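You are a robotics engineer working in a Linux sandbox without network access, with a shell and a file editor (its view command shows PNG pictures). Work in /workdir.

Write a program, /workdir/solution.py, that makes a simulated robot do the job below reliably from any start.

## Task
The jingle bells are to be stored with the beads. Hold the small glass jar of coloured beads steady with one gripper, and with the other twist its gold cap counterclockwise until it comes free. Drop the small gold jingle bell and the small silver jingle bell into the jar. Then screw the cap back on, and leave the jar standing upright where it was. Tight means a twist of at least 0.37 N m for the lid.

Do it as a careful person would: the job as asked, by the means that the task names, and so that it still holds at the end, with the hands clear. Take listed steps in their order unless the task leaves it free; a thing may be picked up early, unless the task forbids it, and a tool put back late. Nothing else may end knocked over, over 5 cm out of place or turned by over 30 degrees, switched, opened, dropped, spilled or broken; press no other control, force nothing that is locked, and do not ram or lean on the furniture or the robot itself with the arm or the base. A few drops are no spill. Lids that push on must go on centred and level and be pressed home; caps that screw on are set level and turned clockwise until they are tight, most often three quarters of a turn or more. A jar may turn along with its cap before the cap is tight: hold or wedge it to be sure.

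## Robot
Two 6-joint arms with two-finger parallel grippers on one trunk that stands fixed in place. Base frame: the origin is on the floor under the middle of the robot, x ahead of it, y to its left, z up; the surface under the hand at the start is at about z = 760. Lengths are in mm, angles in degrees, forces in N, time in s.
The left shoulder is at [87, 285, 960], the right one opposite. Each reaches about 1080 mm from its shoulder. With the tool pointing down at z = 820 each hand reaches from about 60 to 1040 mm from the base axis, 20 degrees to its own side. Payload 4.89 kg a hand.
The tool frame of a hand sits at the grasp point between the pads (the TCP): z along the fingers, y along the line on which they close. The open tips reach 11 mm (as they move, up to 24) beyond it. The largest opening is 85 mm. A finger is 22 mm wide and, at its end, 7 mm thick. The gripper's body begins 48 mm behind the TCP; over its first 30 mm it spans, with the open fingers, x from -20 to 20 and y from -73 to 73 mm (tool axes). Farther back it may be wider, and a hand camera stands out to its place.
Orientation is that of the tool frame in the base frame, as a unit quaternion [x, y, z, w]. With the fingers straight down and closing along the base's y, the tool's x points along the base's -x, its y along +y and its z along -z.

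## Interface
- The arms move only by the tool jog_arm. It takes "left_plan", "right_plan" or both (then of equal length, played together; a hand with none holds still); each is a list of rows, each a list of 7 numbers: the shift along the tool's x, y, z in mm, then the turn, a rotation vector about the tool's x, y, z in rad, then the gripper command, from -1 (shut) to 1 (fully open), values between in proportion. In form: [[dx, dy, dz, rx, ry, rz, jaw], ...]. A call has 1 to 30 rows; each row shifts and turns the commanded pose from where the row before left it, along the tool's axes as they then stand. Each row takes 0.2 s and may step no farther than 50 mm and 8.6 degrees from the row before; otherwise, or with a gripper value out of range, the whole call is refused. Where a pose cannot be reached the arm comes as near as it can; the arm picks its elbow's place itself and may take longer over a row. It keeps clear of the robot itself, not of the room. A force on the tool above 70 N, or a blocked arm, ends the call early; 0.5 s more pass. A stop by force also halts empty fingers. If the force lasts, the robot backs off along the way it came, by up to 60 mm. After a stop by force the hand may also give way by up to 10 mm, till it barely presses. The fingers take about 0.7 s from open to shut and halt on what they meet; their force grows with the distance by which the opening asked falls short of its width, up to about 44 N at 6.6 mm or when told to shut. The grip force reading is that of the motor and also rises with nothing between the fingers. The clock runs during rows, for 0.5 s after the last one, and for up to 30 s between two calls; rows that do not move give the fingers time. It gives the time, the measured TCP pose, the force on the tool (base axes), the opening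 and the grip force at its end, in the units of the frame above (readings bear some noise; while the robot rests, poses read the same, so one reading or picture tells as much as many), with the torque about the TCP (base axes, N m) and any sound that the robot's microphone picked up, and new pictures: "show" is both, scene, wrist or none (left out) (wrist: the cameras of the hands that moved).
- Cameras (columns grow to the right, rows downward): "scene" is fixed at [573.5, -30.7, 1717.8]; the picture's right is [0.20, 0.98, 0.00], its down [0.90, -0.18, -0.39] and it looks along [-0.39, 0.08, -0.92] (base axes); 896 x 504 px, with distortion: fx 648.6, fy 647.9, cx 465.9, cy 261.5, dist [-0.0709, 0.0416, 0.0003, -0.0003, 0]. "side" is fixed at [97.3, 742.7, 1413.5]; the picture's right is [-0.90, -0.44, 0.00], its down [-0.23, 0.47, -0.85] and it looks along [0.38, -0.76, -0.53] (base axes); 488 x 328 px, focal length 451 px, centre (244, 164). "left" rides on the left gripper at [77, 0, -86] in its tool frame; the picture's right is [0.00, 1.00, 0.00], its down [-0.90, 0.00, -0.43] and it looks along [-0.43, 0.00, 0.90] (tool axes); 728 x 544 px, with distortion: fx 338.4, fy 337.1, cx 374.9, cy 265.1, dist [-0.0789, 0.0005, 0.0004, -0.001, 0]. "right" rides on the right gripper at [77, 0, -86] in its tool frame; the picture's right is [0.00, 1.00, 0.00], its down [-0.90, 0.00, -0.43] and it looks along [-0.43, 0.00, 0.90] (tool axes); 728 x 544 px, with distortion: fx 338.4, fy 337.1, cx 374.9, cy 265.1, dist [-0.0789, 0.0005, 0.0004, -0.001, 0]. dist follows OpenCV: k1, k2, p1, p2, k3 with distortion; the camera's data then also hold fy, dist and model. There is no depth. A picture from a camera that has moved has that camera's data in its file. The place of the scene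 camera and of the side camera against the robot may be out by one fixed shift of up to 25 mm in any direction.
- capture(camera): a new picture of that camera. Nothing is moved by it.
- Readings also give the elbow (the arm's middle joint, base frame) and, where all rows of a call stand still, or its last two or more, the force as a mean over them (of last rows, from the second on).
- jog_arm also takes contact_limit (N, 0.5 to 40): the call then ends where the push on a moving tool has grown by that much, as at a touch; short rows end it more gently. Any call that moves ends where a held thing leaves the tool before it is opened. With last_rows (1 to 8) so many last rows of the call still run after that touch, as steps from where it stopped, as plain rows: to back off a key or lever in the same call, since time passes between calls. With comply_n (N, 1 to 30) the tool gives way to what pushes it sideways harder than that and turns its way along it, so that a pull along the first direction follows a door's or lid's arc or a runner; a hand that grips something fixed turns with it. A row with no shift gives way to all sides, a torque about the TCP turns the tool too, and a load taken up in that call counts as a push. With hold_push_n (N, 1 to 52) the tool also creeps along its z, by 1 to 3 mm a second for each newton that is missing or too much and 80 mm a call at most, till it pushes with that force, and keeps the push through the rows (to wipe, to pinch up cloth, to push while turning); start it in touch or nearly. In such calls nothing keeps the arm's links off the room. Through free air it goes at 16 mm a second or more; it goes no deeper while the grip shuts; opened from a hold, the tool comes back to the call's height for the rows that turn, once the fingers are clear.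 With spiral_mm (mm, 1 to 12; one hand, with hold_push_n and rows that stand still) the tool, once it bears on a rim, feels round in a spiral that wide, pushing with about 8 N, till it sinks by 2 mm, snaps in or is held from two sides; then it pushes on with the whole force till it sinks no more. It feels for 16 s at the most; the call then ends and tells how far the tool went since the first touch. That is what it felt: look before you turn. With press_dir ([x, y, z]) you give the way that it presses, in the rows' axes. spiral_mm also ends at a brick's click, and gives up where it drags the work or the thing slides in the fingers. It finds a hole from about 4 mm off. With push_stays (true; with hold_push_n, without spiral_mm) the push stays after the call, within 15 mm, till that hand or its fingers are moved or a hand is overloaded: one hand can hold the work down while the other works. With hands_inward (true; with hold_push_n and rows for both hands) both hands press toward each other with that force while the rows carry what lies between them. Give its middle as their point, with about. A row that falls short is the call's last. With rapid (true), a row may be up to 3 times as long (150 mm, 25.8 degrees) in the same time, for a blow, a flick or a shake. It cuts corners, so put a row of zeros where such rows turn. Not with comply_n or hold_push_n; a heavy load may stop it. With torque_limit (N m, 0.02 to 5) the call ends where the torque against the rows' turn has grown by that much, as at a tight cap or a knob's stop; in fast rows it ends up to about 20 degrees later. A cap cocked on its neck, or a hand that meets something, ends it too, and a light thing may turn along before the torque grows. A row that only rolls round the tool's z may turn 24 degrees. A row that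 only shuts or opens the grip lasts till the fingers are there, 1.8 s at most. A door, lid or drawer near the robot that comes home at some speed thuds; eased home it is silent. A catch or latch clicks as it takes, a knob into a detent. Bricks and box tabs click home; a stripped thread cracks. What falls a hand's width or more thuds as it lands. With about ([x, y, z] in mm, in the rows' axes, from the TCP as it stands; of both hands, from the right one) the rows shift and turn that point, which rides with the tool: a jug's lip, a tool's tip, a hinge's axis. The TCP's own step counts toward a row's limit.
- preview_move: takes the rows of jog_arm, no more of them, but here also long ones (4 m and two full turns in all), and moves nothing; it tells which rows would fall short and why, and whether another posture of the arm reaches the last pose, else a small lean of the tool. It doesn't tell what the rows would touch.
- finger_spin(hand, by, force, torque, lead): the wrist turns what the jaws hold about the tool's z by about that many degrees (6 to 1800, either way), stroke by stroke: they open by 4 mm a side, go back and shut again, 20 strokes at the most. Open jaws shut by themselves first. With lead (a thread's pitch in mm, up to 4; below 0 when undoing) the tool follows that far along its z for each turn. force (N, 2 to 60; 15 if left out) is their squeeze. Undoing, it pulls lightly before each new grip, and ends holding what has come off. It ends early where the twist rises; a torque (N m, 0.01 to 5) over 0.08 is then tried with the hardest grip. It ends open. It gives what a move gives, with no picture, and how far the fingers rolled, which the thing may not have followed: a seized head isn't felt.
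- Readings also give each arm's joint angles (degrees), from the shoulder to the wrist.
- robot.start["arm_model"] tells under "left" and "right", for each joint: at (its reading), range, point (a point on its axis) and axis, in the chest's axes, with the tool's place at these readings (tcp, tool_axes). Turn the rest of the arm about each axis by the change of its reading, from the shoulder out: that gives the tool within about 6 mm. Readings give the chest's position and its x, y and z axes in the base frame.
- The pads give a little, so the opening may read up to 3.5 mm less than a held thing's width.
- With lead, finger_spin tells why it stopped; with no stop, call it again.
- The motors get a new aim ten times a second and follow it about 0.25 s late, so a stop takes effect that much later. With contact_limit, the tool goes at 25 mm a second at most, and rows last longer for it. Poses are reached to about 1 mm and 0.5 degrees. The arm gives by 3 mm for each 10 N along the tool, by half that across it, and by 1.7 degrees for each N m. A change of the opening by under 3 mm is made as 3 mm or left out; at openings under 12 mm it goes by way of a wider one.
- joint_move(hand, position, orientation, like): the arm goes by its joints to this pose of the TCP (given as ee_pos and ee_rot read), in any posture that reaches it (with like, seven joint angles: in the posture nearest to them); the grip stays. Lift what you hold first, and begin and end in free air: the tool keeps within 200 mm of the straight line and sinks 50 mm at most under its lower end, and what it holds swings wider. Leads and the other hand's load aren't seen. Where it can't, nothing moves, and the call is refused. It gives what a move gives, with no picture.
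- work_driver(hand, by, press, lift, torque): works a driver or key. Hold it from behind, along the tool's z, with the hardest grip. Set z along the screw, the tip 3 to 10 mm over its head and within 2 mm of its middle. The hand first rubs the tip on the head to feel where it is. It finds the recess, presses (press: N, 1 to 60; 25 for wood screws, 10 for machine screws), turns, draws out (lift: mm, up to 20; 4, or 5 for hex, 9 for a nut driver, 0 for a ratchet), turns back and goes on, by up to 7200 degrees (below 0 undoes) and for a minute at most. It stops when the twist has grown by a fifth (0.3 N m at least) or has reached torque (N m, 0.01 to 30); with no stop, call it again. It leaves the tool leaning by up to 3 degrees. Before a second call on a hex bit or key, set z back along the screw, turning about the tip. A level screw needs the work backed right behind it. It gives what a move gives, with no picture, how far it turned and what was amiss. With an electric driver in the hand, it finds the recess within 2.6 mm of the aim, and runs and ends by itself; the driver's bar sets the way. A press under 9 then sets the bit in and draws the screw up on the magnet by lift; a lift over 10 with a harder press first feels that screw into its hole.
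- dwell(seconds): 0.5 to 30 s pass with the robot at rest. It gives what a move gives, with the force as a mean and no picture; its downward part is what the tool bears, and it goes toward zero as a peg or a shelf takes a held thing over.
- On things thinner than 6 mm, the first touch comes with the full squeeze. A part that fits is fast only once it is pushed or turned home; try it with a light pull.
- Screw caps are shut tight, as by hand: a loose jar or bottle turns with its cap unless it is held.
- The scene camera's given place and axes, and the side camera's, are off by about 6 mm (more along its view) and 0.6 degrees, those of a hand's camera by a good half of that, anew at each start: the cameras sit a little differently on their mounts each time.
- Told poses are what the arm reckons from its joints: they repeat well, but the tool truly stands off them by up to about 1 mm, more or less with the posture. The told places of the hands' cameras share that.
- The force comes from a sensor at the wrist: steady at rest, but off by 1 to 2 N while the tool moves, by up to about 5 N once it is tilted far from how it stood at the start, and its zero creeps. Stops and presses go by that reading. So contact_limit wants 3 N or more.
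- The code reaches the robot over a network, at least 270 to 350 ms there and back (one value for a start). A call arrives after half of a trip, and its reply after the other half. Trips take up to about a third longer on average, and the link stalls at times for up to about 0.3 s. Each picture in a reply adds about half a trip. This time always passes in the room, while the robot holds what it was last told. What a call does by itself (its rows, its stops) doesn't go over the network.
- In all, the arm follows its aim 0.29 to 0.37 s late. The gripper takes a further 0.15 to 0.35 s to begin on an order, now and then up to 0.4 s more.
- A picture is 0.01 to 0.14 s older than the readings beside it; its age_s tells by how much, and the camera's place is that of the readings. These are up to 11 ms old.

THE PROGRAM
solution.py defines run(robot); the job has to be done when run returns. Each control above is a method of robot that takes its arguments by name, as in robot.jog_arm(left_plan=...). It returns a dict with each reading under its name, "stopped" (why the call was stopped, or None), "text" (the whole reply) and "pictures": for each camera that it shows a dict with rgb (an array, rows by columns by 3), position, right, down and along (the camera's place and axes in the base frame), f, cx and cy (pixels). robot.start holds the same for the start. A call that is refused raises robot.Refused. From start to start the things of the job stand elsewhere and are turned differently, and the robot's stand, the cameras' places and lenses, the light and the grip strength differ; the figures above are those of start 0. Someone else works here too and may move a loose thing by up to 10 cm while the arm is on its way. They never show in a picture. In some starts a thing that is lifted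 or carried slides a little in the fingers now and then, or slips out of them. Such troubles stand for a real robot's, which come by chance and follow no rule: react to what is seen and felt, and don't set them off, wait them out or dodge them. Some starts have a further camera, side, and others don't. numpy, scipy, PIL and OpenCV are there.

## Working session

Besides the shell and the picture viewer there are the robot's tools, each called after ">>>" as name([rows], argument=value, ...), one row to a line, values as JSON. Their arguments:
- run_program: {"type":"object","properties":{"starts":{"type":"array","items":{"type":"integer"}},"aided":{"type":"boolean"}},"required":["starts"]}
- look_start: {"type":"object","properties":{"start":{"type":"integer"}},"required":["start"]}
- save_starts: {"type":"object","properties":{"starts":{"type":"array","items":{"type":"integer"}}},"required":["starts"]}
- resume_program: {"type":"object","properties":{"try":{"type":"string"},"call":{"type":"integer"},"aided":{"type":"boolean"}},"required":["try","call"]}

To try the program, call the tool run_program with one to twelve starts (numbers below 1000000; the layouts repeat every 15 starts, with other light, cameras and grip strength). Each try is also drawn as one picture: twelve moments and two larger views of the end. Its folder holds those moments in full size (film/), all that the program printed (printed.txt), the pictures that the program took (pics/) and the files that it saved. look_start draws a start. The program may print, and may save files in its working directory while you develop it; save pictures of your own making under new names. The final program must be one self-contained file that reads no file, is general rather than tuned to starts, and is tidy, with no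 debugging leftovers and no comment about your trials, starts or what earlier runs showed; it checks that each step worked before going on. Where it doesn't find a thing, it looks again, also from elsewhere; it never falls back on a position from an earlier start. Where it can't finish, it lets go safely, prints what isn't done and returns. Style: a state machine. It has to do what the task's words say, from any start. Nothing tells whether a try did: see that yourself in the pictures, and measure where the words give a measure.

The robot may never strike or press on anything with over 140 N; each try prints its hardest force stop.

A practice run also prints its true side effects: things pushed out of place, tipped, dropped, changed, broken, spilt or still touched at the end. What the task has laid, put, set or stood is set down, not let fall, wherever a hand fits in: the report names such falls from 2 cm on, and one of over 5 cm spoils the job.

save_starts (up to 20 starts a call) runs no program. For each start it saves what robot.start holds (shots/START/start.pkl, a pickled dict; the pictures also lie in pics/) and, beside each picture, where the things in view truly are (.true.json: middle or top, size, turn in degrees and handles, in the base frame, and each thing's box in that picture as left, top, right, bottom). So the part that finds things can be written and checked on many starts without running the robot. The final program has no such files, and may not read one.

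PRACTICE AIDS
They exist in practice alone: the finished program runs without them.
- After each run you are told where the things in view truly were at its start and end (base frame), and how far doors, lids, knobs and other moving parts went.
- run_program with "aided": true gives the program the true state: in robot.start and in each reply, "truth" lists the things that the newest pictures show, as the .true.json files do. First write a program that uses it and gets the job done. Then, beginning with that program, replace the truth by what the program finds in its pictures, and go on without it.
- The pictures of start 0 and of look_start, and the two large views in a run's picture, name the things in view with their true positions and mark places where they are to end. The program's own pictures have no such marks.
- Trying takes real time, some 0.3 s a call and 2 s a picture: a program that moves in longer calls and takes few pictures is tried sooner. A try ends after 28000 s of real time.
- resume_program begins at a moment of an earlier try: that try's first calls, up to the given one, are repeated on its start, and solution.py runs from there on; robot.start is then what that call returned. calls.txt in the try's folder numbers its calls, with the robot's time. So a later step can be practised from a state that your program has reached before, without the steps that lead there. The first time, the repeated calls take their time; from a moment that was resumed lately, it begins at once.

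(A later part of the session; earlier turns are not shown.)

```bash
cd /workdir && cat src/10_head.py src/20_robot.py
```

```text
"""Store two jingle bells in a screw-capped jar of beads.

One hand holds the jar from the side while the other unscrews the cap. That hand lays the cap
on the table, drops the bells in and sets the cap back on; then the jar is held again and the
cap is screwed tight. Everything is found with the hand cameras.

Lengths are in mm, angles in degrees, forces in N and torques in N m. A hand's pose is
(x, y, z, yaw, tilt): the fingers point `tilt` below the horizontal toward the bearing `yaw`
and close along a level line; at a tilt of 90 they point down, the camera on the `yaw` side.
"""
from collections import Counter
from functools import partial

import cv2
import numpy as np
from scipy.ndimage import gaussian_filter1d
from scipy.sparse.csgraph import connected_components
from scipy.spatial.distance import cdist
from scipy.spatial.transform import Rotation

# The things of the job.
TABLE = 760.0
WORK_AREA = (170.0, -560.0), (860.0, 640.0)
JAR_RADIUS = 30.0
RIM = TABLE + 88.0
RING_RADIUS, RING_HEIGHT = 23.75, TABLE + 72.0      # the gold ring at the foot of the neck
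CAP_RADIUS, CAP_HEIGHT = 25.0, 13.8                 # to the rounded edge of its top
CAP_TOP = TABLE + 90.0                              # screwed down
CAP_LIFT = 3.5                                      # how much higher it sits before the thread takes
ON_RIM = RIM + CAP_HEIGHT                           # its top where it has missed the neck
THREAD_PITCH = 4.0
BELL_RADIUS = 8.0
BELL_HEIGHT = TABLE + BELL_RADIUS
WIDTHS = {"jar": (52, 65), "cap": (45, 55), "bell": (10, 22)}       # as the fingers read them

# How they are handled.
OPEN, SHUT = 85.0, 0.0
HOLD_TILT, HOLD_HEIGHT, HOLD_SETBACK = 20.0, TABLE + 38.0, 4.0
STAND_OFF = 110.0           # where the holding hand begins its way in
STROKE = 45.0               # either side of the hold's bearing, clear of the holding hand's camera
CAP_GAP, BELL_GAP = 66.0, 36.0
CAP_GRIP = 10.0             # TCP above the cap's top
FINGERTIP = 24.0            # TCP above the tips of the shut fingers
BELL_GRIP = 18.5            # TCP above the bell's middle
LOOK = 60.0                 # TCP above a thing while it is measured
SIGHT_BASE = 95.0           # level distance from the camera to the edge that is measured
STRAY = 130.0               # how far from its last place a thing is looked for
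CARRY = RIM + 36.0          # TCP height at which the fingers and their load clear the jar
HIGH = TABLE + 320.0        # and that at which the hands look the table over and rest
TIGHT, FIRM = 0.37, 0.60    # the twist asked for, and the one aimed at
MOST_TWIST = 1.3            # beyond which the jar would turn in the holding hand
PULL = 5.0                  # the force with which the hand draws on the cap to feel whether it is free
TIP_TILTS = 115.0, 25.0     # between which a fallen cap is given a quarter turn
FLAT = 7.0, 19.0            # a fallen cap's posture: the height of its middle, and how far
ON_EDGE = 25.5, 12.0        # beyond the TCP that middle is gripped

# Planning and seeing.
LINK_MARGIN = 40.0          # room that the robot keeps round its links
OVERLAP = 18.0              # by which the padded shapes of hand and clutter may meet at a grasp
NO_POSTS = np.zeros((0, 4))
MOST_VISITS = 14            # to one state
MOST_SETBACKS = 5           # after each of which the hands let go and the table is looked over anew
MAP_PITCH = 3.0
BLANK = 0.022               # contrast under which a picture shows nothing


class Stuck(Exception):
    """The job can't go on."""


# ---------------------------------------------------------------- geometry of the robot

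def make_pose(xy, z, yaw, tilt=90.0):
    return np.array([xy[0], xy[1], z, yaw, tilt], float)


def tool_axes(pose):
    """The tool's x, y and z axes as columns."""
    yaw, tilt = np.radians(pose[3:])
    ahead = np.array([np.cos(yaw), np.sin(yaw), 0.0])
    up = np.array([0.0, 0.0, 1.0])
    x = np.sin(tilt) * ahead + np.cos(tilt) * up
    y = np.array([np.sin(yaw), -np.cos(yaw), 0.0])
    return np.column_stack([x, y, np.cos(tilt) * ahead - np.sin(tilt) * up])


def backed(pose, distance):
    """The pose drawn back along the fingers."""
    return pose - np.r_[tool_axes(pose)[:, 2] * distance, 0.0, 0.0]


def at_height(pose, z):
    return make_pose(pose, z, *pose[3:])


def steps_between(start, goal, step, turn):
    """Evenly spaced poses after start, up to goal."""
    count = np.ceil(max(1.0, np.linalg.norm((goal - start)[:3]) / step,
                        np.linalg.norm((goal - start)[3:]) / turn))
    return list(np.linspace(start, goal, int(count) + 1)[1:])


def ball_row(a, b, radius):
    """Balls (x, y, z, radius) that fill a rod from a to b."""
    count = int(np.linalg.norm(np.subtract(b, a)) / (0.8 * radius)) + 2
    return np.column_stack([np.linspace(a, b, count), np.full(count, radius)])


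def hand_balls(gap, load=None):
    """The gripper with its camera and what it carries, as balls in the tool frame."""
    half = gap / 2
    tip = np.interp(gap, [16, 35, 51, 68, 85], [24, 23, 20.5, 16.7, 11])
    parts = [[[81, 0, -102, 19], [52, 0, -119, 12], [0, 0, -136, 40]],
             ball_row((-44, -8, -96), (-44, 8, -96), 14), ball_row((-44, -8, -115), (-44, 8, -115), 14),
             ball_row((0, -12, -68), (0, 12, -68), 21), ball_row((0, -25, -92), (0, 25, -92), 21)]
    for side in (-1, 1):
        for x in (-5, 5):
            parts.append(ball_row((x, side * (half + 6), tip - 7), (x, side * (half + 6), tip - 35), 8))
        parts.append(ball_row((0, side * (half + 4), tip - 52), (0, side * (half + 20), tip - 54), 15))
        parts.append(ball_row((0, side * (half + 20), tip - 54), (0, side * 59, -80), 14))
    if load == "cap":
        ring = spokes(np.array([0, 0, CAP_GRIP + 7]), np.radians(np.arange(0, 360, 30)), [18])[:, 0]
        parts.append(np.column_stack([ring, np.full(len(ring), 8)]))
    if load == "bell":
        parts.append([0, 0, BELL_GRIP, BELL_RADIUS])
    return np.vstack(parts)


def room_between(balls, others):
    """Least distance between two sets of balls."""
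    return float((cdist(balls[:, :3], others[:, :3]) - balls[:, 3:] - others[:, 3]).min())


def room_around(balls, posts):
    """Least distance from the balls to each upright post (x, y, top, radius) on the table."""
    beside = np.maximum(cdist(balls[:, :2], posts[:, :2]) - posts[:, 3], 0)
    above = np.maximum(balls[:, 2:3] - posts[:, 2], 0)
    return (np.hypot(beside, above) - balls[:, 3:]).min(axis=0)


class Arm:
    """Kinematics of one arm, from the model that the robot gives."""
    JOINTS = [0, 1, 3, 4, 5, 6]

    def __init__(self, start, name):
        model, chest = start["arm_model"][name], np.array(start["chest position"])
        self.zero = np.array(model["at"])[self.JOINTS]
        self.points = np.array(model["point"])[self.JOINTS] + chest
        self.axes = np.array(model["axis"])[self.JOINTS]
        self.axes /= np.linalg.norm(self.axes, axis=1, keepdims=True)
        self.tcp, self.tool = np.array(model["tcp"]) + chest, np.array(model["tool_axes"]).T
        self.limits = np.array(model["range"])[self.JOINTS] + [8, -8]
        self.limits[4] = [22, 158]      # away from the straight wrist
        self.limits[3, 1] = 190         # wrist joints above the hand

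    def forward(self, joints):
        turns = Rotation.from_rotvec(self.axes * np.radians(joints - self.zero)[:, None]).as_matrix()
        turn, shift, points, axes = np.eye(3), np.zeros(3), [], []
        for point, axis, own in zip(self.points, self.axes, turns):
            points.append(turn @ point + shift)
            axes.append(turn @ axis)
            shift, turn = shift + turn @ (point - own @ point), turn @ own
        return turn @ self.tcp + shift, turn @ self.tool, np.array(points), np.array(axes)

    def solve(self, pose, joints):
        """Joint angles for a pose, in the posture of the given ones; None if out of reach."""
        joints, wanted = np.array(joints, float), tool_axes(pose)
        for _ in range(30):
            tcp, tool, points, axes = self.forward(joints)
            error = np.r_[(pose[:3] - tcp) / 300, cv2.Rodrigues(wanted @ tool.T)[0].ravel()]
            if np.linalg.norm(error) < 2e-3:
                inside = (self.limits[:, 0] < joints) & (joints < self.limits[:, 1])
                return joints if inside.all() else None
            jacobian = np.vstack([np.cross(axes, tcp - points).T / 300, axes.T])
            change = np.linalg.solve(jacobian.T @ jacobian + 1e-4 * np.eye(6), jacobian.T @ error)
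            joints += np.degrees(change * min(1.0, 0.5 / np.abs(change).max()))
        return None

    def balls(self, joints):
        """The links from the shoulder to the gripper as balls."""
        tcp, tool, (_, shoulder, elbow, wrist1, wrist2, _), axes = self.forward(joints)
        upper = elbow - axes[1] * ((elbow - shoulder) @ axes[1])
        middle = tcp - 242 * tool[:, 2]
        return np.vstack([ball_row(shoulder, upper, 58), ball_row(upper, elbow, 66),
                          ball_row(elbow, wrist1, 48), ball_row(wrist1, wrist2, 52),
                          ball_row(wrist2, middle, 52), ball_row(middle - 10 * tool[:, 2], middle, 50),
                          ball_row(middle, tcp - 160 * tool[:, 2], 42)])


# ---------------------------------------------------------------- moving the hands

def routes(start, goal):
    """Ways of going up or down, across and up or down again; the shortest first, then the highest."""
    way = (goal - start)[:2]
    aside = np.array([-way[1], way[0]]) / (np.linalg.norm(way) + 1e-6)
    far = np.linalg.norm(way) > 30
    low, high = min(start[2], goal[2]), max(start[2], goal[2], CARRY if far else TABLE)
    found = []
    for z in {high, *np.arange(low, HIGH + 30, 30)}:
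        for bow in (0, -80, 80, -160, 160) if far else (0,):
            middle = at_height((start + goal) / 2, z) + np.r_[bow * aside, 0, 0, 0]
            length = 2 * max(z - high, 0) + 1.5 * abs(bow) - 0.2 * min(z, high)
            found.append((length, [at_height(start, z), middle, at_height(goal, z), goal]))
    return [route for _, route in sorted(found, key=lambda item: item[0])]


class Link:
    """The robot together with its latest readings."""

    def __init__(self, robot):
        self.robot, self.reading = robot, robot.start
        self.hands = Hand(self, "left"), Hand(self, "right")

    def jog(self, plans, **options):
        """Play rows for one hand or both; returns why they ended early, or None."""
        length = max(len(rows) for rows in plans.values())
        plans = {hand: rows + [hand.still_row()] * (length - len(rows)) for hand, rows in plans.items()}
        stop = None
        for first in range(0, length, 30):
            chunk = {hand.name + "_plan": rows[first:first + 30] for hand, rows in plans.items()}
            self.reading = self.robot.jog_arm(**chunk, **options)
            stop = self.reading["stopped"] or ("fell short" if "out of reach" in self.reading["text"] else None)
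            if stop:
                break
        for hand in self.hands if stop else plans:
            if stop or "hold_push_n" in options or hand.lag() > 5:
                hand.take_measured_pose()
        return stop


class Hand:
    """One arm and its gripper; keeps track of the pose and the opening last commanded."""

    def __init__(self, link, name):
        self.link, self.name = link, name
        self.side = 1 if name == "left" else -1
        self.arm = Arm(link.reading, name)
        self.rest = make_pose((400, 480 * self.side), HIGH, 180)
        self.asked_gap = self.gap
        self.load = None                # "cap" or "bell" while it is carried
        self.load_source = None         # the pose at which it was taken
        self.closed_gap = 0.0           # where the fingers last halted
        self.camera_offset = None       # correction of the camera's place, in the tool frame
        self.sight_error = 0.0          # how far to the camera's side things still seem to lie, per mm below it
        self.pose = make_pose((0, 0), 0, 180)
        self.take_measured_pose()

    def read(self, what):
        return np.array(self.link.reading[f"{self.name}_{what}"], float)

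    @property
    def other(self):
        return self.link.hands[self.side > 0]

    @property
    def position(self):
        return self.read("ee_pos")

    @property
    def axes(self):
        return Rotation.from_quat(self.read("ee_rot")).as_matrix()

    @property
    def gap(self):
        return float(self.read("finger_gap"))

    @property
    def joints(self):
        return self.read("joint angles")[Arm.JOINTS]

    def lag(self):
        return np.linalg.norm(self.position - self.pose[:3])

    def take_measured_pose(self):
        axes = self.aim = self.axes
        yaw = np.degrees(np.arctan2(axes[0, 1], -axes[1, 1]))
        yaw += 360 * np.round((self.pose[3] - yaw) / 360)
        self.pose = np.r_[self.position, yaw, np.degrees(np.arctan2(-axes[2, 2], axes[2, 0]))]

    def still_row(self):
        return [0.0] * 6 + [float(np.clip(2 * self.asked_gap / OPEN - 1, -1, 1))]

    def rows_through(self, waypoints, step=35.0, turn=7.5):
        """Rows along straight lines through the waypoints, which become the commanded pose."""
        rows = []
        for waypoint in waypoints:
            for pose in steps_between(self.pose, waypoint, step, turn):
                axes = tool_axes(pose)
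                shift = self.aim.T @ (pose - self.pose)[:3]
                twist = Rotation.from_matrix(self.aim.T @ axes).as_rotvec()
                rows.append([*map(float, shift), *map(float, twist), self.still_row()[6]])
                self.pose, self.aim = pose, axes
        return rows

    def move(self, *waypoints, step=35.0, turn=7.5, rest=0, **options):
        rows = self.rows_through(waypoints, step, turn) + [self.still_row()] * rest
        return self.link.jog({self: rows}, **options)

    def settle(self, pose, within=0.3):
        """Creep until the measured place is the one asked."""
        for _ in range(3):
            miss = pose[:3] - self.position
            if np.linalg.norm(miss[:2]) < within and abs(miss[2]) < 2 * within:
                break
            self.take_measured_pose()
            self.move(pose, step=5.0, rest=2)

    def grip(self, gap):
        """Drive the fingers to an opening; returns the one that they reach."""
        self.asked_gap = gap
        self.link.jog({self: [self.still_row()]})
        return self.gap

    def close_on(self, thing):
        """Shut the fingers; whether they halt at that thing's width."""
        self.closed_gap = self.grip(SHUT)
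        return WIDTHS[thing][0] < self.closed_gap < WIDTHS[thing][1]

    def carry(self, thing):
        self.load, self.load_source = thing, self.pose

    def lost_grip(self):
        return self.gap < self.closed_gap - 3.5

    def lost_load(self):
        return self.load is not None and self.lost_grip()

    def picture(self):
        """What View takes: a new picture of this hand's camera and the robot's shape."""
        picture = self.link.robot.capture(camera=self.name)["pictures"][self.name]
        return picture, np.vstack([self.shape(with_load=False)[0], *self.other.shape()])

    def look(self):
        return View(*self.picture(), self.axes @ self.camera_offset)

    def shape(self, pose=None, joints=None, gap=None, with_load=True):
        """(balls of the gripper, balls of the arm), as they are now or as they would be."""
        pose = self.pose if pose is None else pose
        gripper = hand_balls(max(self.gap, self.asked_gap) if gap is None else gap, self.load if with_load else None)
        gripper[:, :3] = gripper[:, :3] @ tool_axes(pose).T + pose[:3]
        return gripper, self.arm.balls(self.joints if joints is None else joints)

    def seed(self, pose):
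        """Joint angles for a pose with the elbow up and the wrist unwound; None if out of reach."""
        reach = pose[:2] - self.arm.points[0, :2]
        swing = -self.side * np.degrees(np.arctan2(reach[1], reach[0])) - 15
        joints = [swing, 0, 110, 110, 90, swing + self.side * (pose[3] - 180)]
        above = make_pose(pose, max(pose[2], TABLE + 200), pose[3])
        for between in [above] + steps_between(above, pose, 100, 25):
            joints = None if joints is None else self.arm.solve(between, joints)
        return joints

    def shape_at_rest(self):
        return self.shape(self.rest, self.seed(self.rest))

    def rooms(self, poses, joints, posts, other, gap=None):
        """At each pose in turn, the clearances from each post, from the table and from the robot itself."""
        for pose in poses:
            joints = None if joints is None else self.arm.solve(pose, joints)
            if joints is None:
                yield np.full(len(posts) + 3, -np.inf)
                return
            gripper, arm = self.shape(pose, joints, gap)
            whole, upper_arm = np.vstack([gripper, arm]), arm[:len(arm) // 3]
            links = min(room_between(arm, other[0]), room_between(whole, other[1]), room_between(gripper, upper_arm))
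            yield np.r_[room_around(whole, posts), (arm[:, 2] - arm[:, 3]).min() - TABLE,
                        room_between(gripper, other[0]), links - LINK_MARGIN]

    def room(self, poses, posts, other, gap=None):
        """Least clearance over poses that would be taken one after the other."""
        return min(rooms.min() for rooms in self.rooms(poses, self.seed(poses[0]), posts, other, gap))

    def plan(self, goal, posts, wanted):
        """The shortest route that keeps the wanted room, except near its ends; else the roomiest free one."""
        other = self.other.shape()
        ends = [(pose, next(self.rooms([pose], joints, posts, other)))
                for pose, joints in ((self.pose, self.joints), (goal, self.seed(goal)))]
        best, most = None, -np.inf
        for route in routes(self.pose, goal) if np.isfinite(ends[1][1]).all() else []:
            poses = sum((steps_between(a, b, 25, 12) for a, b in zip([self.pose] + route, route)), [])
            spare = np.inf
            for pose, rooms in zip(poses, self.rooms(poses, self.joints, posts, other)):
                needs = np.minimum(*(near + 0.3 * np.linalg.norm((pose - end)[:3]) - 3 for end, near in ends))
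                hits = (rooms < np.minimum(needs, 0) - 3).any() or not np.isfinite(rooms).all()
                spare = -np.inf if hits else min(spare, (rooms - np.minimum(needs, wanted)).min())
                if spare <= most:
                    break
            if spare > most:
                best, most = route, spare
            if most >= 0:
                break
        if best is None:
            raise Stuck(f"the {self.name} hand has no free way to {goal[:3].round()}")
        return best

    def travel(self, goal, posts):
        """Go to a pose through free air. Ends early only if the load is lost."""
        for wanted in (10 if self.load else 20, 45, 70):
            if np.allclose(goal, self.pose):
                return
            route = self.plan(goal, posts, wanted)
            waypoints = [b for a, b in zip([self.pose] + route, route) if not np.allclose(a, b)]
            stop = self.move(*waypoints, step=15.0 if self.load else 35.0)
            if not stop or self.lost_load():
                return
        raise Stuck(f"the {self.name} hand's way is blocked: {stop}")
```

```bash
cd /workdir && cat src/30_view.py
```

```text
# ---------------------------------------------------------------- seeing

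def blur(image, sigma):
    return cv2.GaussianBlur(image, (0, 0), sigma)


def ramp(value, none, full):
    """0 at `none`, 1 at `full` and in proportion between."""
    return float(np.clip((value - none) / (full - none), 0, 1))


def level_grid(low, high, z, pitch):
    """Points of a level grid between two corners, x along the columns and y along the rows."""
    x, y = np.meshgrid(*(np.arange(a, b, pitch, dtype=np.float32) for a, b in zip(low, high)))
    return np.dstack([x, y, np.full_like(x, z)])


def spokes(centre, angles, radii):
    """Points at the radii (columns) along level spokes (rows) round a centre."""
    ways = np.column_stack([np.cos(angles), np.sin(angles), np.zeros(len(angles))])
    return centre + ways[:, None] * np.asarray(radii, float)[:, None]


def band_kernel(inner, outer, pitch):
    """Averages over a ring-shaped band."""
    reach = np.ceil(outer / pitch)
    distance = np.hypot(*np.mgrid[-reach:reach + 1, -reach:reach + 1]) * pitch
    band = ((inner <= distance) & (distance <= outer)).astype(np.float32)
    return band / band.sum()


def peaks(grid, score, least, spacing, most):
    """The grid's points at the highest local maxima of a score."""
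    top = (score == cv2.dilate(score, np.ones((spacing, spacing), np.uint8))) & (score > least)
    return grid[top][np.argsort(-score[top])[:most]].astype(float)


class View:
    """A picture with the model of its camera; `balls` are the parts of the robot that may be in it."""

    def __init__(self, picture, balls, offset=0.0):
        self.position = np.array(picture["position"], float) + offset
        self.axes = np.array([picture["right"], picture["down"], picture["along"]], float)
        self.focal = np.array([picture["f"], picture.get("fy", picture["f"])], np.float32)
        self.centre = np.array([picture["cx"], picture["cy"]], np.float32)
        self.dist = np.array(picture.get("dist", np.zeros(5)), float)

        rgb = np.asarray(picture["rgb"], np.float32)
        grey = rgb.mean(axis=2)
        light = (grey > np.percentile(grey, 70)) & (rgb.max(axis=2) < 250)
        white = np.median(rgb[light], axis=0) if light.any() else np.full(3, 250, np.float32)
        self.rgb = rgb / white          # the table is about 1 in each colour
        red, green, blue = cv2.split(self.rgb)
        self.grey = (red + green + blue) / 3
        self.yellow = np.minimum(red, 1.25 * green) - blue - np.maximum(green - red, 0)
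        self.gold = blur(self.yellow, 0.7) / (blur(red, 0.7) + 0.08)
        self.beads = (np.dstack([red - 1.9 * green, green - 1.25 * red]) > 0.03).astype(np.uint8)    # red, green

        tones = np.log(self.rgb + 0.15)
        self.edges = blur(tones, 1.5) - blur(tones, 4.0)
        self.busy = np.abs(self.edges).max(axis=2)

        self.free = np.ones(grey.shape, np.float32)
        depths = (balls[:, :3] - self.position) @ self.axes[2]
        for pixel, depth, radius in zip(self.project(balls[:, :3]), depths, balls[:, 3]):
            if depth > radius and np.abs(pixel).max() < 2000:
                size = 1.1 * self.focal[0] * radius / depth + 12
                cv2.circle(self.free, tuple(int(v) for v in pixel), int(size), 0, -1)

    def project(self, points):
        """Pixels (column, row) of points; off the picture for those out of view."""
        local = np.subtract(points, self.position, dtype=np.float32) @ self.axes.T.astype(np.float32)
        depth = np.maximum(local[..., 2], 1e-3)
        x, y = np.clip(local[..., 0] / depth, -9, 9), np.clip(local[..., 1] / depth, -9, 9)
        k1, k2, p1, p2, k3 = map(float, self.dist)
        r2 = np.minimum(x * x + y * y, 3.0)
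        gain = 1 + r2 * (k1 + r2 * (k2 + r2 * k3))
        u = x * gain + 2 * p1 * x * y + p2 * (r2 + 2 * x * x)
        v = y * gain + p1 * (r2 + 2 * y * y) + 2 * p2 * x * y
        return np.stack([u, v], -1) * self.focal + self.centre

    def sample(self, points, *images):
        """The images' values at a 2D array of points; zero outside the picture."""
        pixels = self.project(points)
        return [cv2.remap(image, pixels, None, cv2.INTER_LINEAR) for image in images]

    def onto_plane(self, points, z):
        """Where the points would be taken to lie if they were at the height z."""
        rays = points - self.position
        return self.position + rays * (z - self.position[2]) / rays[..., 2:]

    def bearing(self, point):
        """Direction from the camera to a point, seen from above, in radians."""
        return np.arctan2(*(point - self.position)[1::-1])


def fit_circle(view, centre, radius, angles, response, reach):
    """Shift a level circle to where a response along its spokes is strongest.

    Returns its centre and the share of the spokes that respond there rather than elsewhere.
    """
    centre = np.array(centre, float)
    ways, each = np.column_stack([np.cos(angles), np.sin(angles)]), np.arange(len(angles))
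    pixel = np.linalg.norm(centre - view.position) / float(view.focal[0])
    pitch = pixel / 4
    for width in (reach, 2 * pixel):
        offsets = np.arange(-1.5 * width - 4 * pixel, 1.5 * width + 4 * pixel, pitch)
        yellow, grey = np.mean([view.sample(spokes(centre, angles + side, radius + offsets), view.yellow, view.grey)
                                for side in (-0.02, 0.0, 0.02)], axis=0)
        strength = np.maximum(response(yellow, grey, pitch), 0)
        shifts = width * np.mgrid[-1:1:41j, -1:1:41j].reshape(2, -1).T
        votes = strength[each, np.rint((shifts @ ways.T - offsets[0]) / pitch).astype(int)]
        best = np.sqrt(votes + 0.02).sum(axis=1).argmax()
        centre[:2] += shifts[best]
    return centre, float(np.mean(votes[best] > np.maximum(0.6 * strength.max(axis=1), 0.035)))


def gold_edge(yellow, grey, _pitch):
    """Where the yellow falls off outward; a step in brightness counts too, for glare or a yellow ground."""
    fall, step = (-8 * gaussian_filter1d(profiles, 3, axis=1, order=1) for profiles in (yellow, np.log(grey + 0.15)))
    return fall + 0.3 * np.abs(step)


def gold_band(yellow, _grey, pitch):
    return 2 * (gaussian_filter1d(yellow, 1.0 / pitch, axis=1) - gaussian_filter1d(yellow, 2.5 / pitch, axis=1))


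def fit_cap(view, top, reach=5.0):
    """The middle of the cap's top, by the far part of its edge."""
    angles = view.bearing(top) + np.radians(np.linspace(-100, 100, 50))
    return fit_circle(view, top, CAP_RADIUS, angles, gold_edge, reach)


def fit_ring(view, centre, reach=5.0, arc=180):
    """The middle of the open neck's ring; `arc` is how much is in sight either side of its near point."""
    angles = view.bearing(centre) + np.pi + np.radians(np.linspace(-arc, arc, 60))
    return fit_circle(view, centre, RING_RADIUS, angles, gold_band, reach)


def gold_circles(view, low, high, z, inside, outside):
    """Places at the height z where a band round them is gold and other bands aren't."""
    pitch = 1.5
    grid = level_grid(np.subtract(low, 35), np.add(high, 35), z, pitch)
    gold = np.clip(view.sample(grid, view.gold)[0], 0, 0.45)
    score = cv2.filter2D(gold, -1, band_kernel(*inside, pitch))
    score -= np.mean([cv2.filter2D(gold, -1, band_kernel(*band, pitch)) for band in outside], axis=0)
    return peaks(grid, score, 0.06, 15, 6)


def find_caps(view, low, high, z):
    """(top, how sure) of the caps between two corners whose top is at the height z."""
    found = []
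    for guess in gold_circles(view, low, high, z, (19, 25), [(27, 33)]):
        away = spokes(np.zeros(3), [view.bearing(guess)], [1.0])[0, 0]
        top, share = fit_cap(view, guess + 6 * away, reach=11.0)
        face = view.sample(spokes(top, np.radians(np.arange(0, 360, 10)), [5, 11, 17, 23]), view.gold, view.grey)
        filled = np.mean((face[0] > 0.2) | (face[1] > 1.05))
        found.append((top, share * ramp(filled, 0.5, 0.85)))
    return found


def find_rings(view, low, high):
    """(middle, how sure) of the rings of open necks between two corners."""
    found = []
    for guess in gold_circles(view, low, high, RING_HEIGHT, (22, 26), [(15, 20), (28, 33)]):
        centre, share = fit_ring(view, guess)
        inside = view.sample(spokes(centre, np.radians(np.arange(0, 360, 10)), [5, 10, 15]), view.gold)[0]
        found.append((centre, share * ramp(np.mean(inside > 0.25), 0.6, 0.35)))
    return found


def find_jars(view, low, high, top):
    """(place, how sure) of jars of beads: of the cap's top at that height or, with none, of the ring."""
    found = []
    for place, sure in find_rings(view, low, high) if top is None else find_caps(view, low, high, top):
        filling = [spokes(np.r_[place[:2], TABLE + z], np.radians(np.arange(0, 360, 15)), [8, 15, 22])
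                   for z in (10, 22, 34)]
        beads = view.sample(np.vstack(filling), view.beads)[0].mean(axis=(0, 1)).min()
        found.append((place, sure * (0.5 + 0.5 * ramp(beads, 0.0, 0.012))))
    return found


def find_open_jars(view, low, high):
    return find_jars(view, low, high, None)


def find_laid_caps(view, low, high):
    return find_caps(view, low, high, TABLE + CAP_HEIGHT)


def find_caps_on_edge(view, low, high):
    """(middle, how sure) of gold patches that have the size of a cap standing on its edge."""
    found = []
    for place in gold_circles(view, low, high, TABLE + CAP_RADIUS, (0, 16), [(34, 44)]):
        for _ in range(3):
            patch, distance = facing_patch(view, place, 36)
            gold = (view.sample(patch, view.gold)[0] > 0.3) & (distance < 36)
            place = view.onto_plane(patch[gold].mean(axis=0), place[2]) if gold.any() else place
        found.append((place, ramp(gold.sum(), 350, 550) * ramp(gold.sum(), 3000, 2400)))
    return found


def camera_offset(views, tcp, axes, gap):
    """By how much a hand's camera sits off its given place, in the tool frame.

    The open fingertips are dark against the table. The views must be of one hand, turned alike
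    in all of them; tcp is its place in the last.
    """
    brightest = np.log(np.max([view.grey for view in views], axis=0) + 0.05)
    near, far, inner, outer, tip = 9.8, -12.2, gap / 2, gap / 2 + 7.0, 10.3
    edges = [((near, inner + 1.5, tip), (near, outer - 1, tip), (1, 0, 1)),     # from, to, outward
             ((near - 3, inner, tip), (far + 3, inner, tip), (0, -1, 0.5)),
             ((far, inner, tip - 3), (far, inner, tip - 22), (0, -1, 0)),
             ((near, outer, tip - 2), (near, outer, tip - 8), (0, 1, 0))]
    points = np.vstack([np.linspace(a, b, 8) for a, b, _ in edges])
    normals = np.repeat([np.divide(n, np.linalg.norm(n)) for _, _, n in edges], 8, axis=0)
    points, normals = (np.vstack([v, v * [1, -1, 1]]) @ axes.T for v in (points, normals))
    offset = np.zeros(3)
    for step, count in ((1.5, 9), (0.6, 4), (0.2, 4)):
        guesses = offset + step * np.mgrid[(slice(-count, count + 1),) * 3].reshape(3, -1).T
        seen = tcp + points - (guesses @ axes.T)[:, None]
        image, probe = blur(brightest, 1.0 + step), (0.3 + 0.7 * step) * normals
        contrast = views[-1].sample(seen + probe, image)[0] - views[-1].sample(seen - probe, image)[0]
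        offset = guesses[contrast.mean(axis=1).argmax()]
    return offset


def facing_patch(view, centre, half=18):
    """Points 1 mm apart on a square that faces the camera, and their distances from its middle."""
    ahead = (centre - view.position) / np.linalg.norm(centre - view.position)
    across = np.cross(ahead, view.axes[1])
    across /= np.linalg.norm(across)
    down, right = np.mgrid[-half:half + 1, -half:half + 1]
    return centre + right[..., None] * across + down[..., None] * np.cross(ahead, across), np.hypot(down, right)


def glints(image, size):
    return cv2.morphologyEx(image, cv2.MORPH_TOPHAT, np.ones((size, size), np.uint8))


def middle_of_glints(view, centre):
    """The middle of a bell whose outline hardly shows; its glints lie a little above it."""
    for reach in (11, 7):
        patch, distance = facing_patch(view, centre)
        grey = np.log(blur(view.sample(patch, view.grey)[0], 0.6) + 0.15)
        shine = glints(grey, 5) * np.exp(-(distance / reach) ** 4)
        weights = np.maximum(shine - 0.3 * shine.max(), 0).ravel() + 1e-9
        centre = view.onto_plane(np.average(patch.reshape(-1, 3), 0, weights), BELL_HEIGHT + 2) - [0, 0, 2]
    return centre


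def judge_bell(view, centre, kind):
    """How sure it is that a small shiny ball of that metal lies on the table at a place."""
    patch, distance = facing_patch(view, centre)
    rgb, gold, free = view.sample(patch, view.rgb, view.gold, view.free)
    core, body, outline, ground = distance < 5, distance < 6.5, distance < 10, (12 < distance) & (distance < 18)

    tones = np.log(blur(rgb, 0.6) + 0.15)
    grey, around = tones.mean(axis=2), tones[ground] - np.median(tones[ground], axis=0)
    slopes = np.stack(np.gradient(grey), -1)[distance < 8.5]
    slopes /= np.maximum(np.linalg.norm(slopes, axis=1, keepdims=True), 0.05)
    weakest, strongest = np.linalg.eigvalsh(slopes.T @ slopes / len(slopes))
    colour = rgb[body].mean(axis=0)
    golden = ramp(np.mean(gold[body] > 0.3), 0.5, 0.8)
    silvery = (ramp(np.ptp(colour) / (colour.max() + 0.01), 0.25, 0.12)
               * ramp(np.percentile(gold[distance < 8.5], 92) - np.median(gold[ground]), 0.17, 0.1)
               * ramp(np.percentile(grey[body], 20) - np.median(grey[ground]), -0.95, -0.7))
    marks = {"colour": golden if kind == "gold" else silvery,
             "round": ramp(weakest / (strongest + 1e-6), 0.3, 0.55),
             "glint": ramp(glints(grey, 7)[core].max(), 0.05, 0.16),
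             "darker": ramp(np.median(tones[ground, 2]) - np.median(tones[body, 2]), 0.02, 0.14),
             "even ground": ramp(np.percentile(np.abs(around).max(axis=1), 58), 0.26, 0.14),
             "plain ground": ramp(np.percentile(np.ptp(around, axis=1), 65), 0.1, 0.05),
             "light ground": ramp(np.median(rgb[ground]), 0.25, 0.4) * ramp(np.mean(gold[ground] > 0.3), 0.4, 0.1),
             "in sight": ramp(free[outline].mean(), 0.7, 0.95)}
    return float(np.prod(list(marks.values())))


def find_bells(view, low, high, kind):
    """(middle, how sure) of what looks like a gold or a silver bell on the table between two corners."""
    grid = level_grid(np.subtract(low, 20), np.add(high, 20), BELL_HEIGHT, 1.0)
    grey, yellow, free = view.sample(grid, blur(view.grey, 0.7), blur(view.yellow, 0.7), view.free)
    busy = np.minimum(np.hypot(*np.gradient(np.log(grey + 0.15))) + np.hypot(*np.gradient(yellow)), 0.1)
    busy *= cv2.erode(free, np.ones((5, 5), np.uint8)) > 0.9
    score = cv2.filter2D(busy, -1, band_kernel(0, 9, 1.0)) - cv2.filter2D(busy, -1, band_kernel(12, 18, 1.0)) / 2
    found = [(place, judge_bell(view, place, kind)) for place in peaks(grid, score, 0.035, 11, 200)]
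    return [(middle_of_glints(view, place) if kind == "silver" else place, sure)
            for place, sure in found if sure > 0.3]


def raised_points(view, others):
    """Points of the edges in a view that the other views show to stand above the table."""
    ground = level_grid(*WORK_AREA, TABLE, MAP_PITCH)
    seen = view.sample(ground, view.free)[0] > 0.9
    if not seen.any():
        return np.zeros((0, 3))
    rows, columns = np.nonzero(seen)
    ground = ground[rows.min():rows.max() + 1, columns.min():columns.max() + 1]
    rise = (view.position - ground) / (view.position[2] - TABLE)

    def window(image):
        return cv2.blur(image, (5, 5))

    def detail(source, points):
        edges, free = source.sample(points, source.edges, source.free)
        return edges, window(np.einsum("ijk,ijk->ij", edges, edges)), window(free) > 0.99

    own, own_power, own_free = detail(view, ground)
    heights, matches = np.arange(0.0, 240.0, 6.0), []
    for height in heights:
        total, count = 0.0, 0.0
        for other in others:
            edges, power, free = detail(other, ground + height * rise)
            total = total + free * 2 * window(np.einsum("ijk,ijk->ij", own, edges)) / (own_power + power + 1e-4)
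            count = count + free
        matches.append(np.where(count > 0, total / (count + 0.15), np.nan))
    matches = np.array(matches)
    flat = np.fmax(matches[0], matches[1])
    matches = np.nan_to_num(matches)
    best = matches.max(axis=0)
    height = heights[(matches > best - 0.02).argmax(axis=0)]
    raised = own_free & (own_power > 0.001) & (best > 0.7) & (best > flat + 0.25)
    return (ground + height[..., None] * rise)[raised]


def solid_points(sweeps):
    """Points above the table that the views agree on, on a coarse grid; a sweep is one camera's views."""
    points = np.vstack([raised_points(view, [other for other in sweep if other is not view])
                        for sweep in sweeps for view in sweep])
    cells, counts = np.unique(np.round(points / 12), axis=0, return_counts=True)
    points = 12 * cells[counts >= 6]
    if len(points) == 0:
        return points
    showing, denying = 0, 0
    for view in sum(sweeps, []):
        busy, free = view.sample(points[None], cv2.dilate(view.busy, np.ones((11, 11), np.uint8)), view.free)
        showing, denying = showing + (free[0] > 0.9), denying + ((free[0] > 0.9) & (busy[0] < BLANK))
    return points[(denying <= showing // 6) & (showing >= 3)]


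def find_posts(points, known):
    """Upright posts (x, y, top, radius) that cover what stands on the table besides the known things."""
    points = points[(cdist(points[:, :2], known[:, :2]) > known[:, 3] + 20).all(axis=1)]
    _, clump = connected_components(cdist(points, points) < 38, directed=False)
    standing = [n for n in set(clump) if (clump == n).sum() >= 5 and points[clump == n, 2].min() < TABLE + 70]
    tops = {(x, y): z for x, y, z in points[np.isin(clump, standing)]}
    posts = np.array([[x, y, z + 6, 9] for (x, y), z in tops.items()], float).reshape(-1, 4)
    posts[posts[:, 2] > TABLE + 85, 2:] = TABLE + 230, 35       # a thin, tall thing's top hardly shows
    return posts


def bare_radii(view):
    """For each point of a grid over the work area, how far round it the view shows nothing but table."""
    busy, grey, gold, free = view.sample(level_grid(*WORK_AREA, TABLE, MAP_PITCH),
                                         view.busy, view.grey, view.gold, view.free)
    bare = (free > 0.9) & (busy < 2 * BLANK) & (grey > 0.45) & (np.abs(cv2.medianBlur(gold, 5)) < 0.09)
    return MAP_PITCH * cv2.distanceTransform(np.pad(bare, 1).astype(np.uint8), cv2.DIST_L2, 5)[1:-1, 1:-1]


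class Chart:
    """What sweeps over the table have shown: the things looked for, the clutter and the bare places."""

    def __init__(self, finders):
        self.finders = finders
        self.sightings = {name: [] for name in finders}
        self.points, self.bare = [], 0.0

    def add(self, sweeps):
        self.points.append(solid_points(sweeps))
        for view in sum(sweeps, []):
            self.bare = np.maximum(self.bare, bare_radii(view))
            for name, find in self.finders.items():
                self.sightings[name].append([item for item in find(view, *WORK_AREA) if item[1] > 0.3])

    def weigh(self, name, guess):
        """The mean of the sightings of a thing near a place, and their summed sureness."""
        near = [[item for item in items if np.linalg.norm(item[0] - guess) < 10] for items in self.sightings[name]]
        if not any(near):
            return guess, 0.0
        places, sures = zip(*(max(items, key=lambda item: item[1]) for items in near if items))
        return np.average(places, axis=0, weights=sures), float(np.sum(np.square(sures)))

    def agreed(self, name, plausible=None):
        """The place of a thing on which the views agree best, and their summed sureness."""
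        options = [self.weigh(name, guess) for guess, _ in sum(self.sightings[name], [])]
        return max((option for option in options if not plausible or plausible(option[0])),
                   key=lambda option: option[1], default=(None, 0.0))

    def bare_round(self, xy):
        """How far round a place there is nothing but table."""
        column, row = np.clip((xy - WORK_AREA[0]) / MAP_PITCH, 0, np.array(self.bare.shape[::-1]) - 1)
        return self.bare[int(round(row)), int(round(column))]
```

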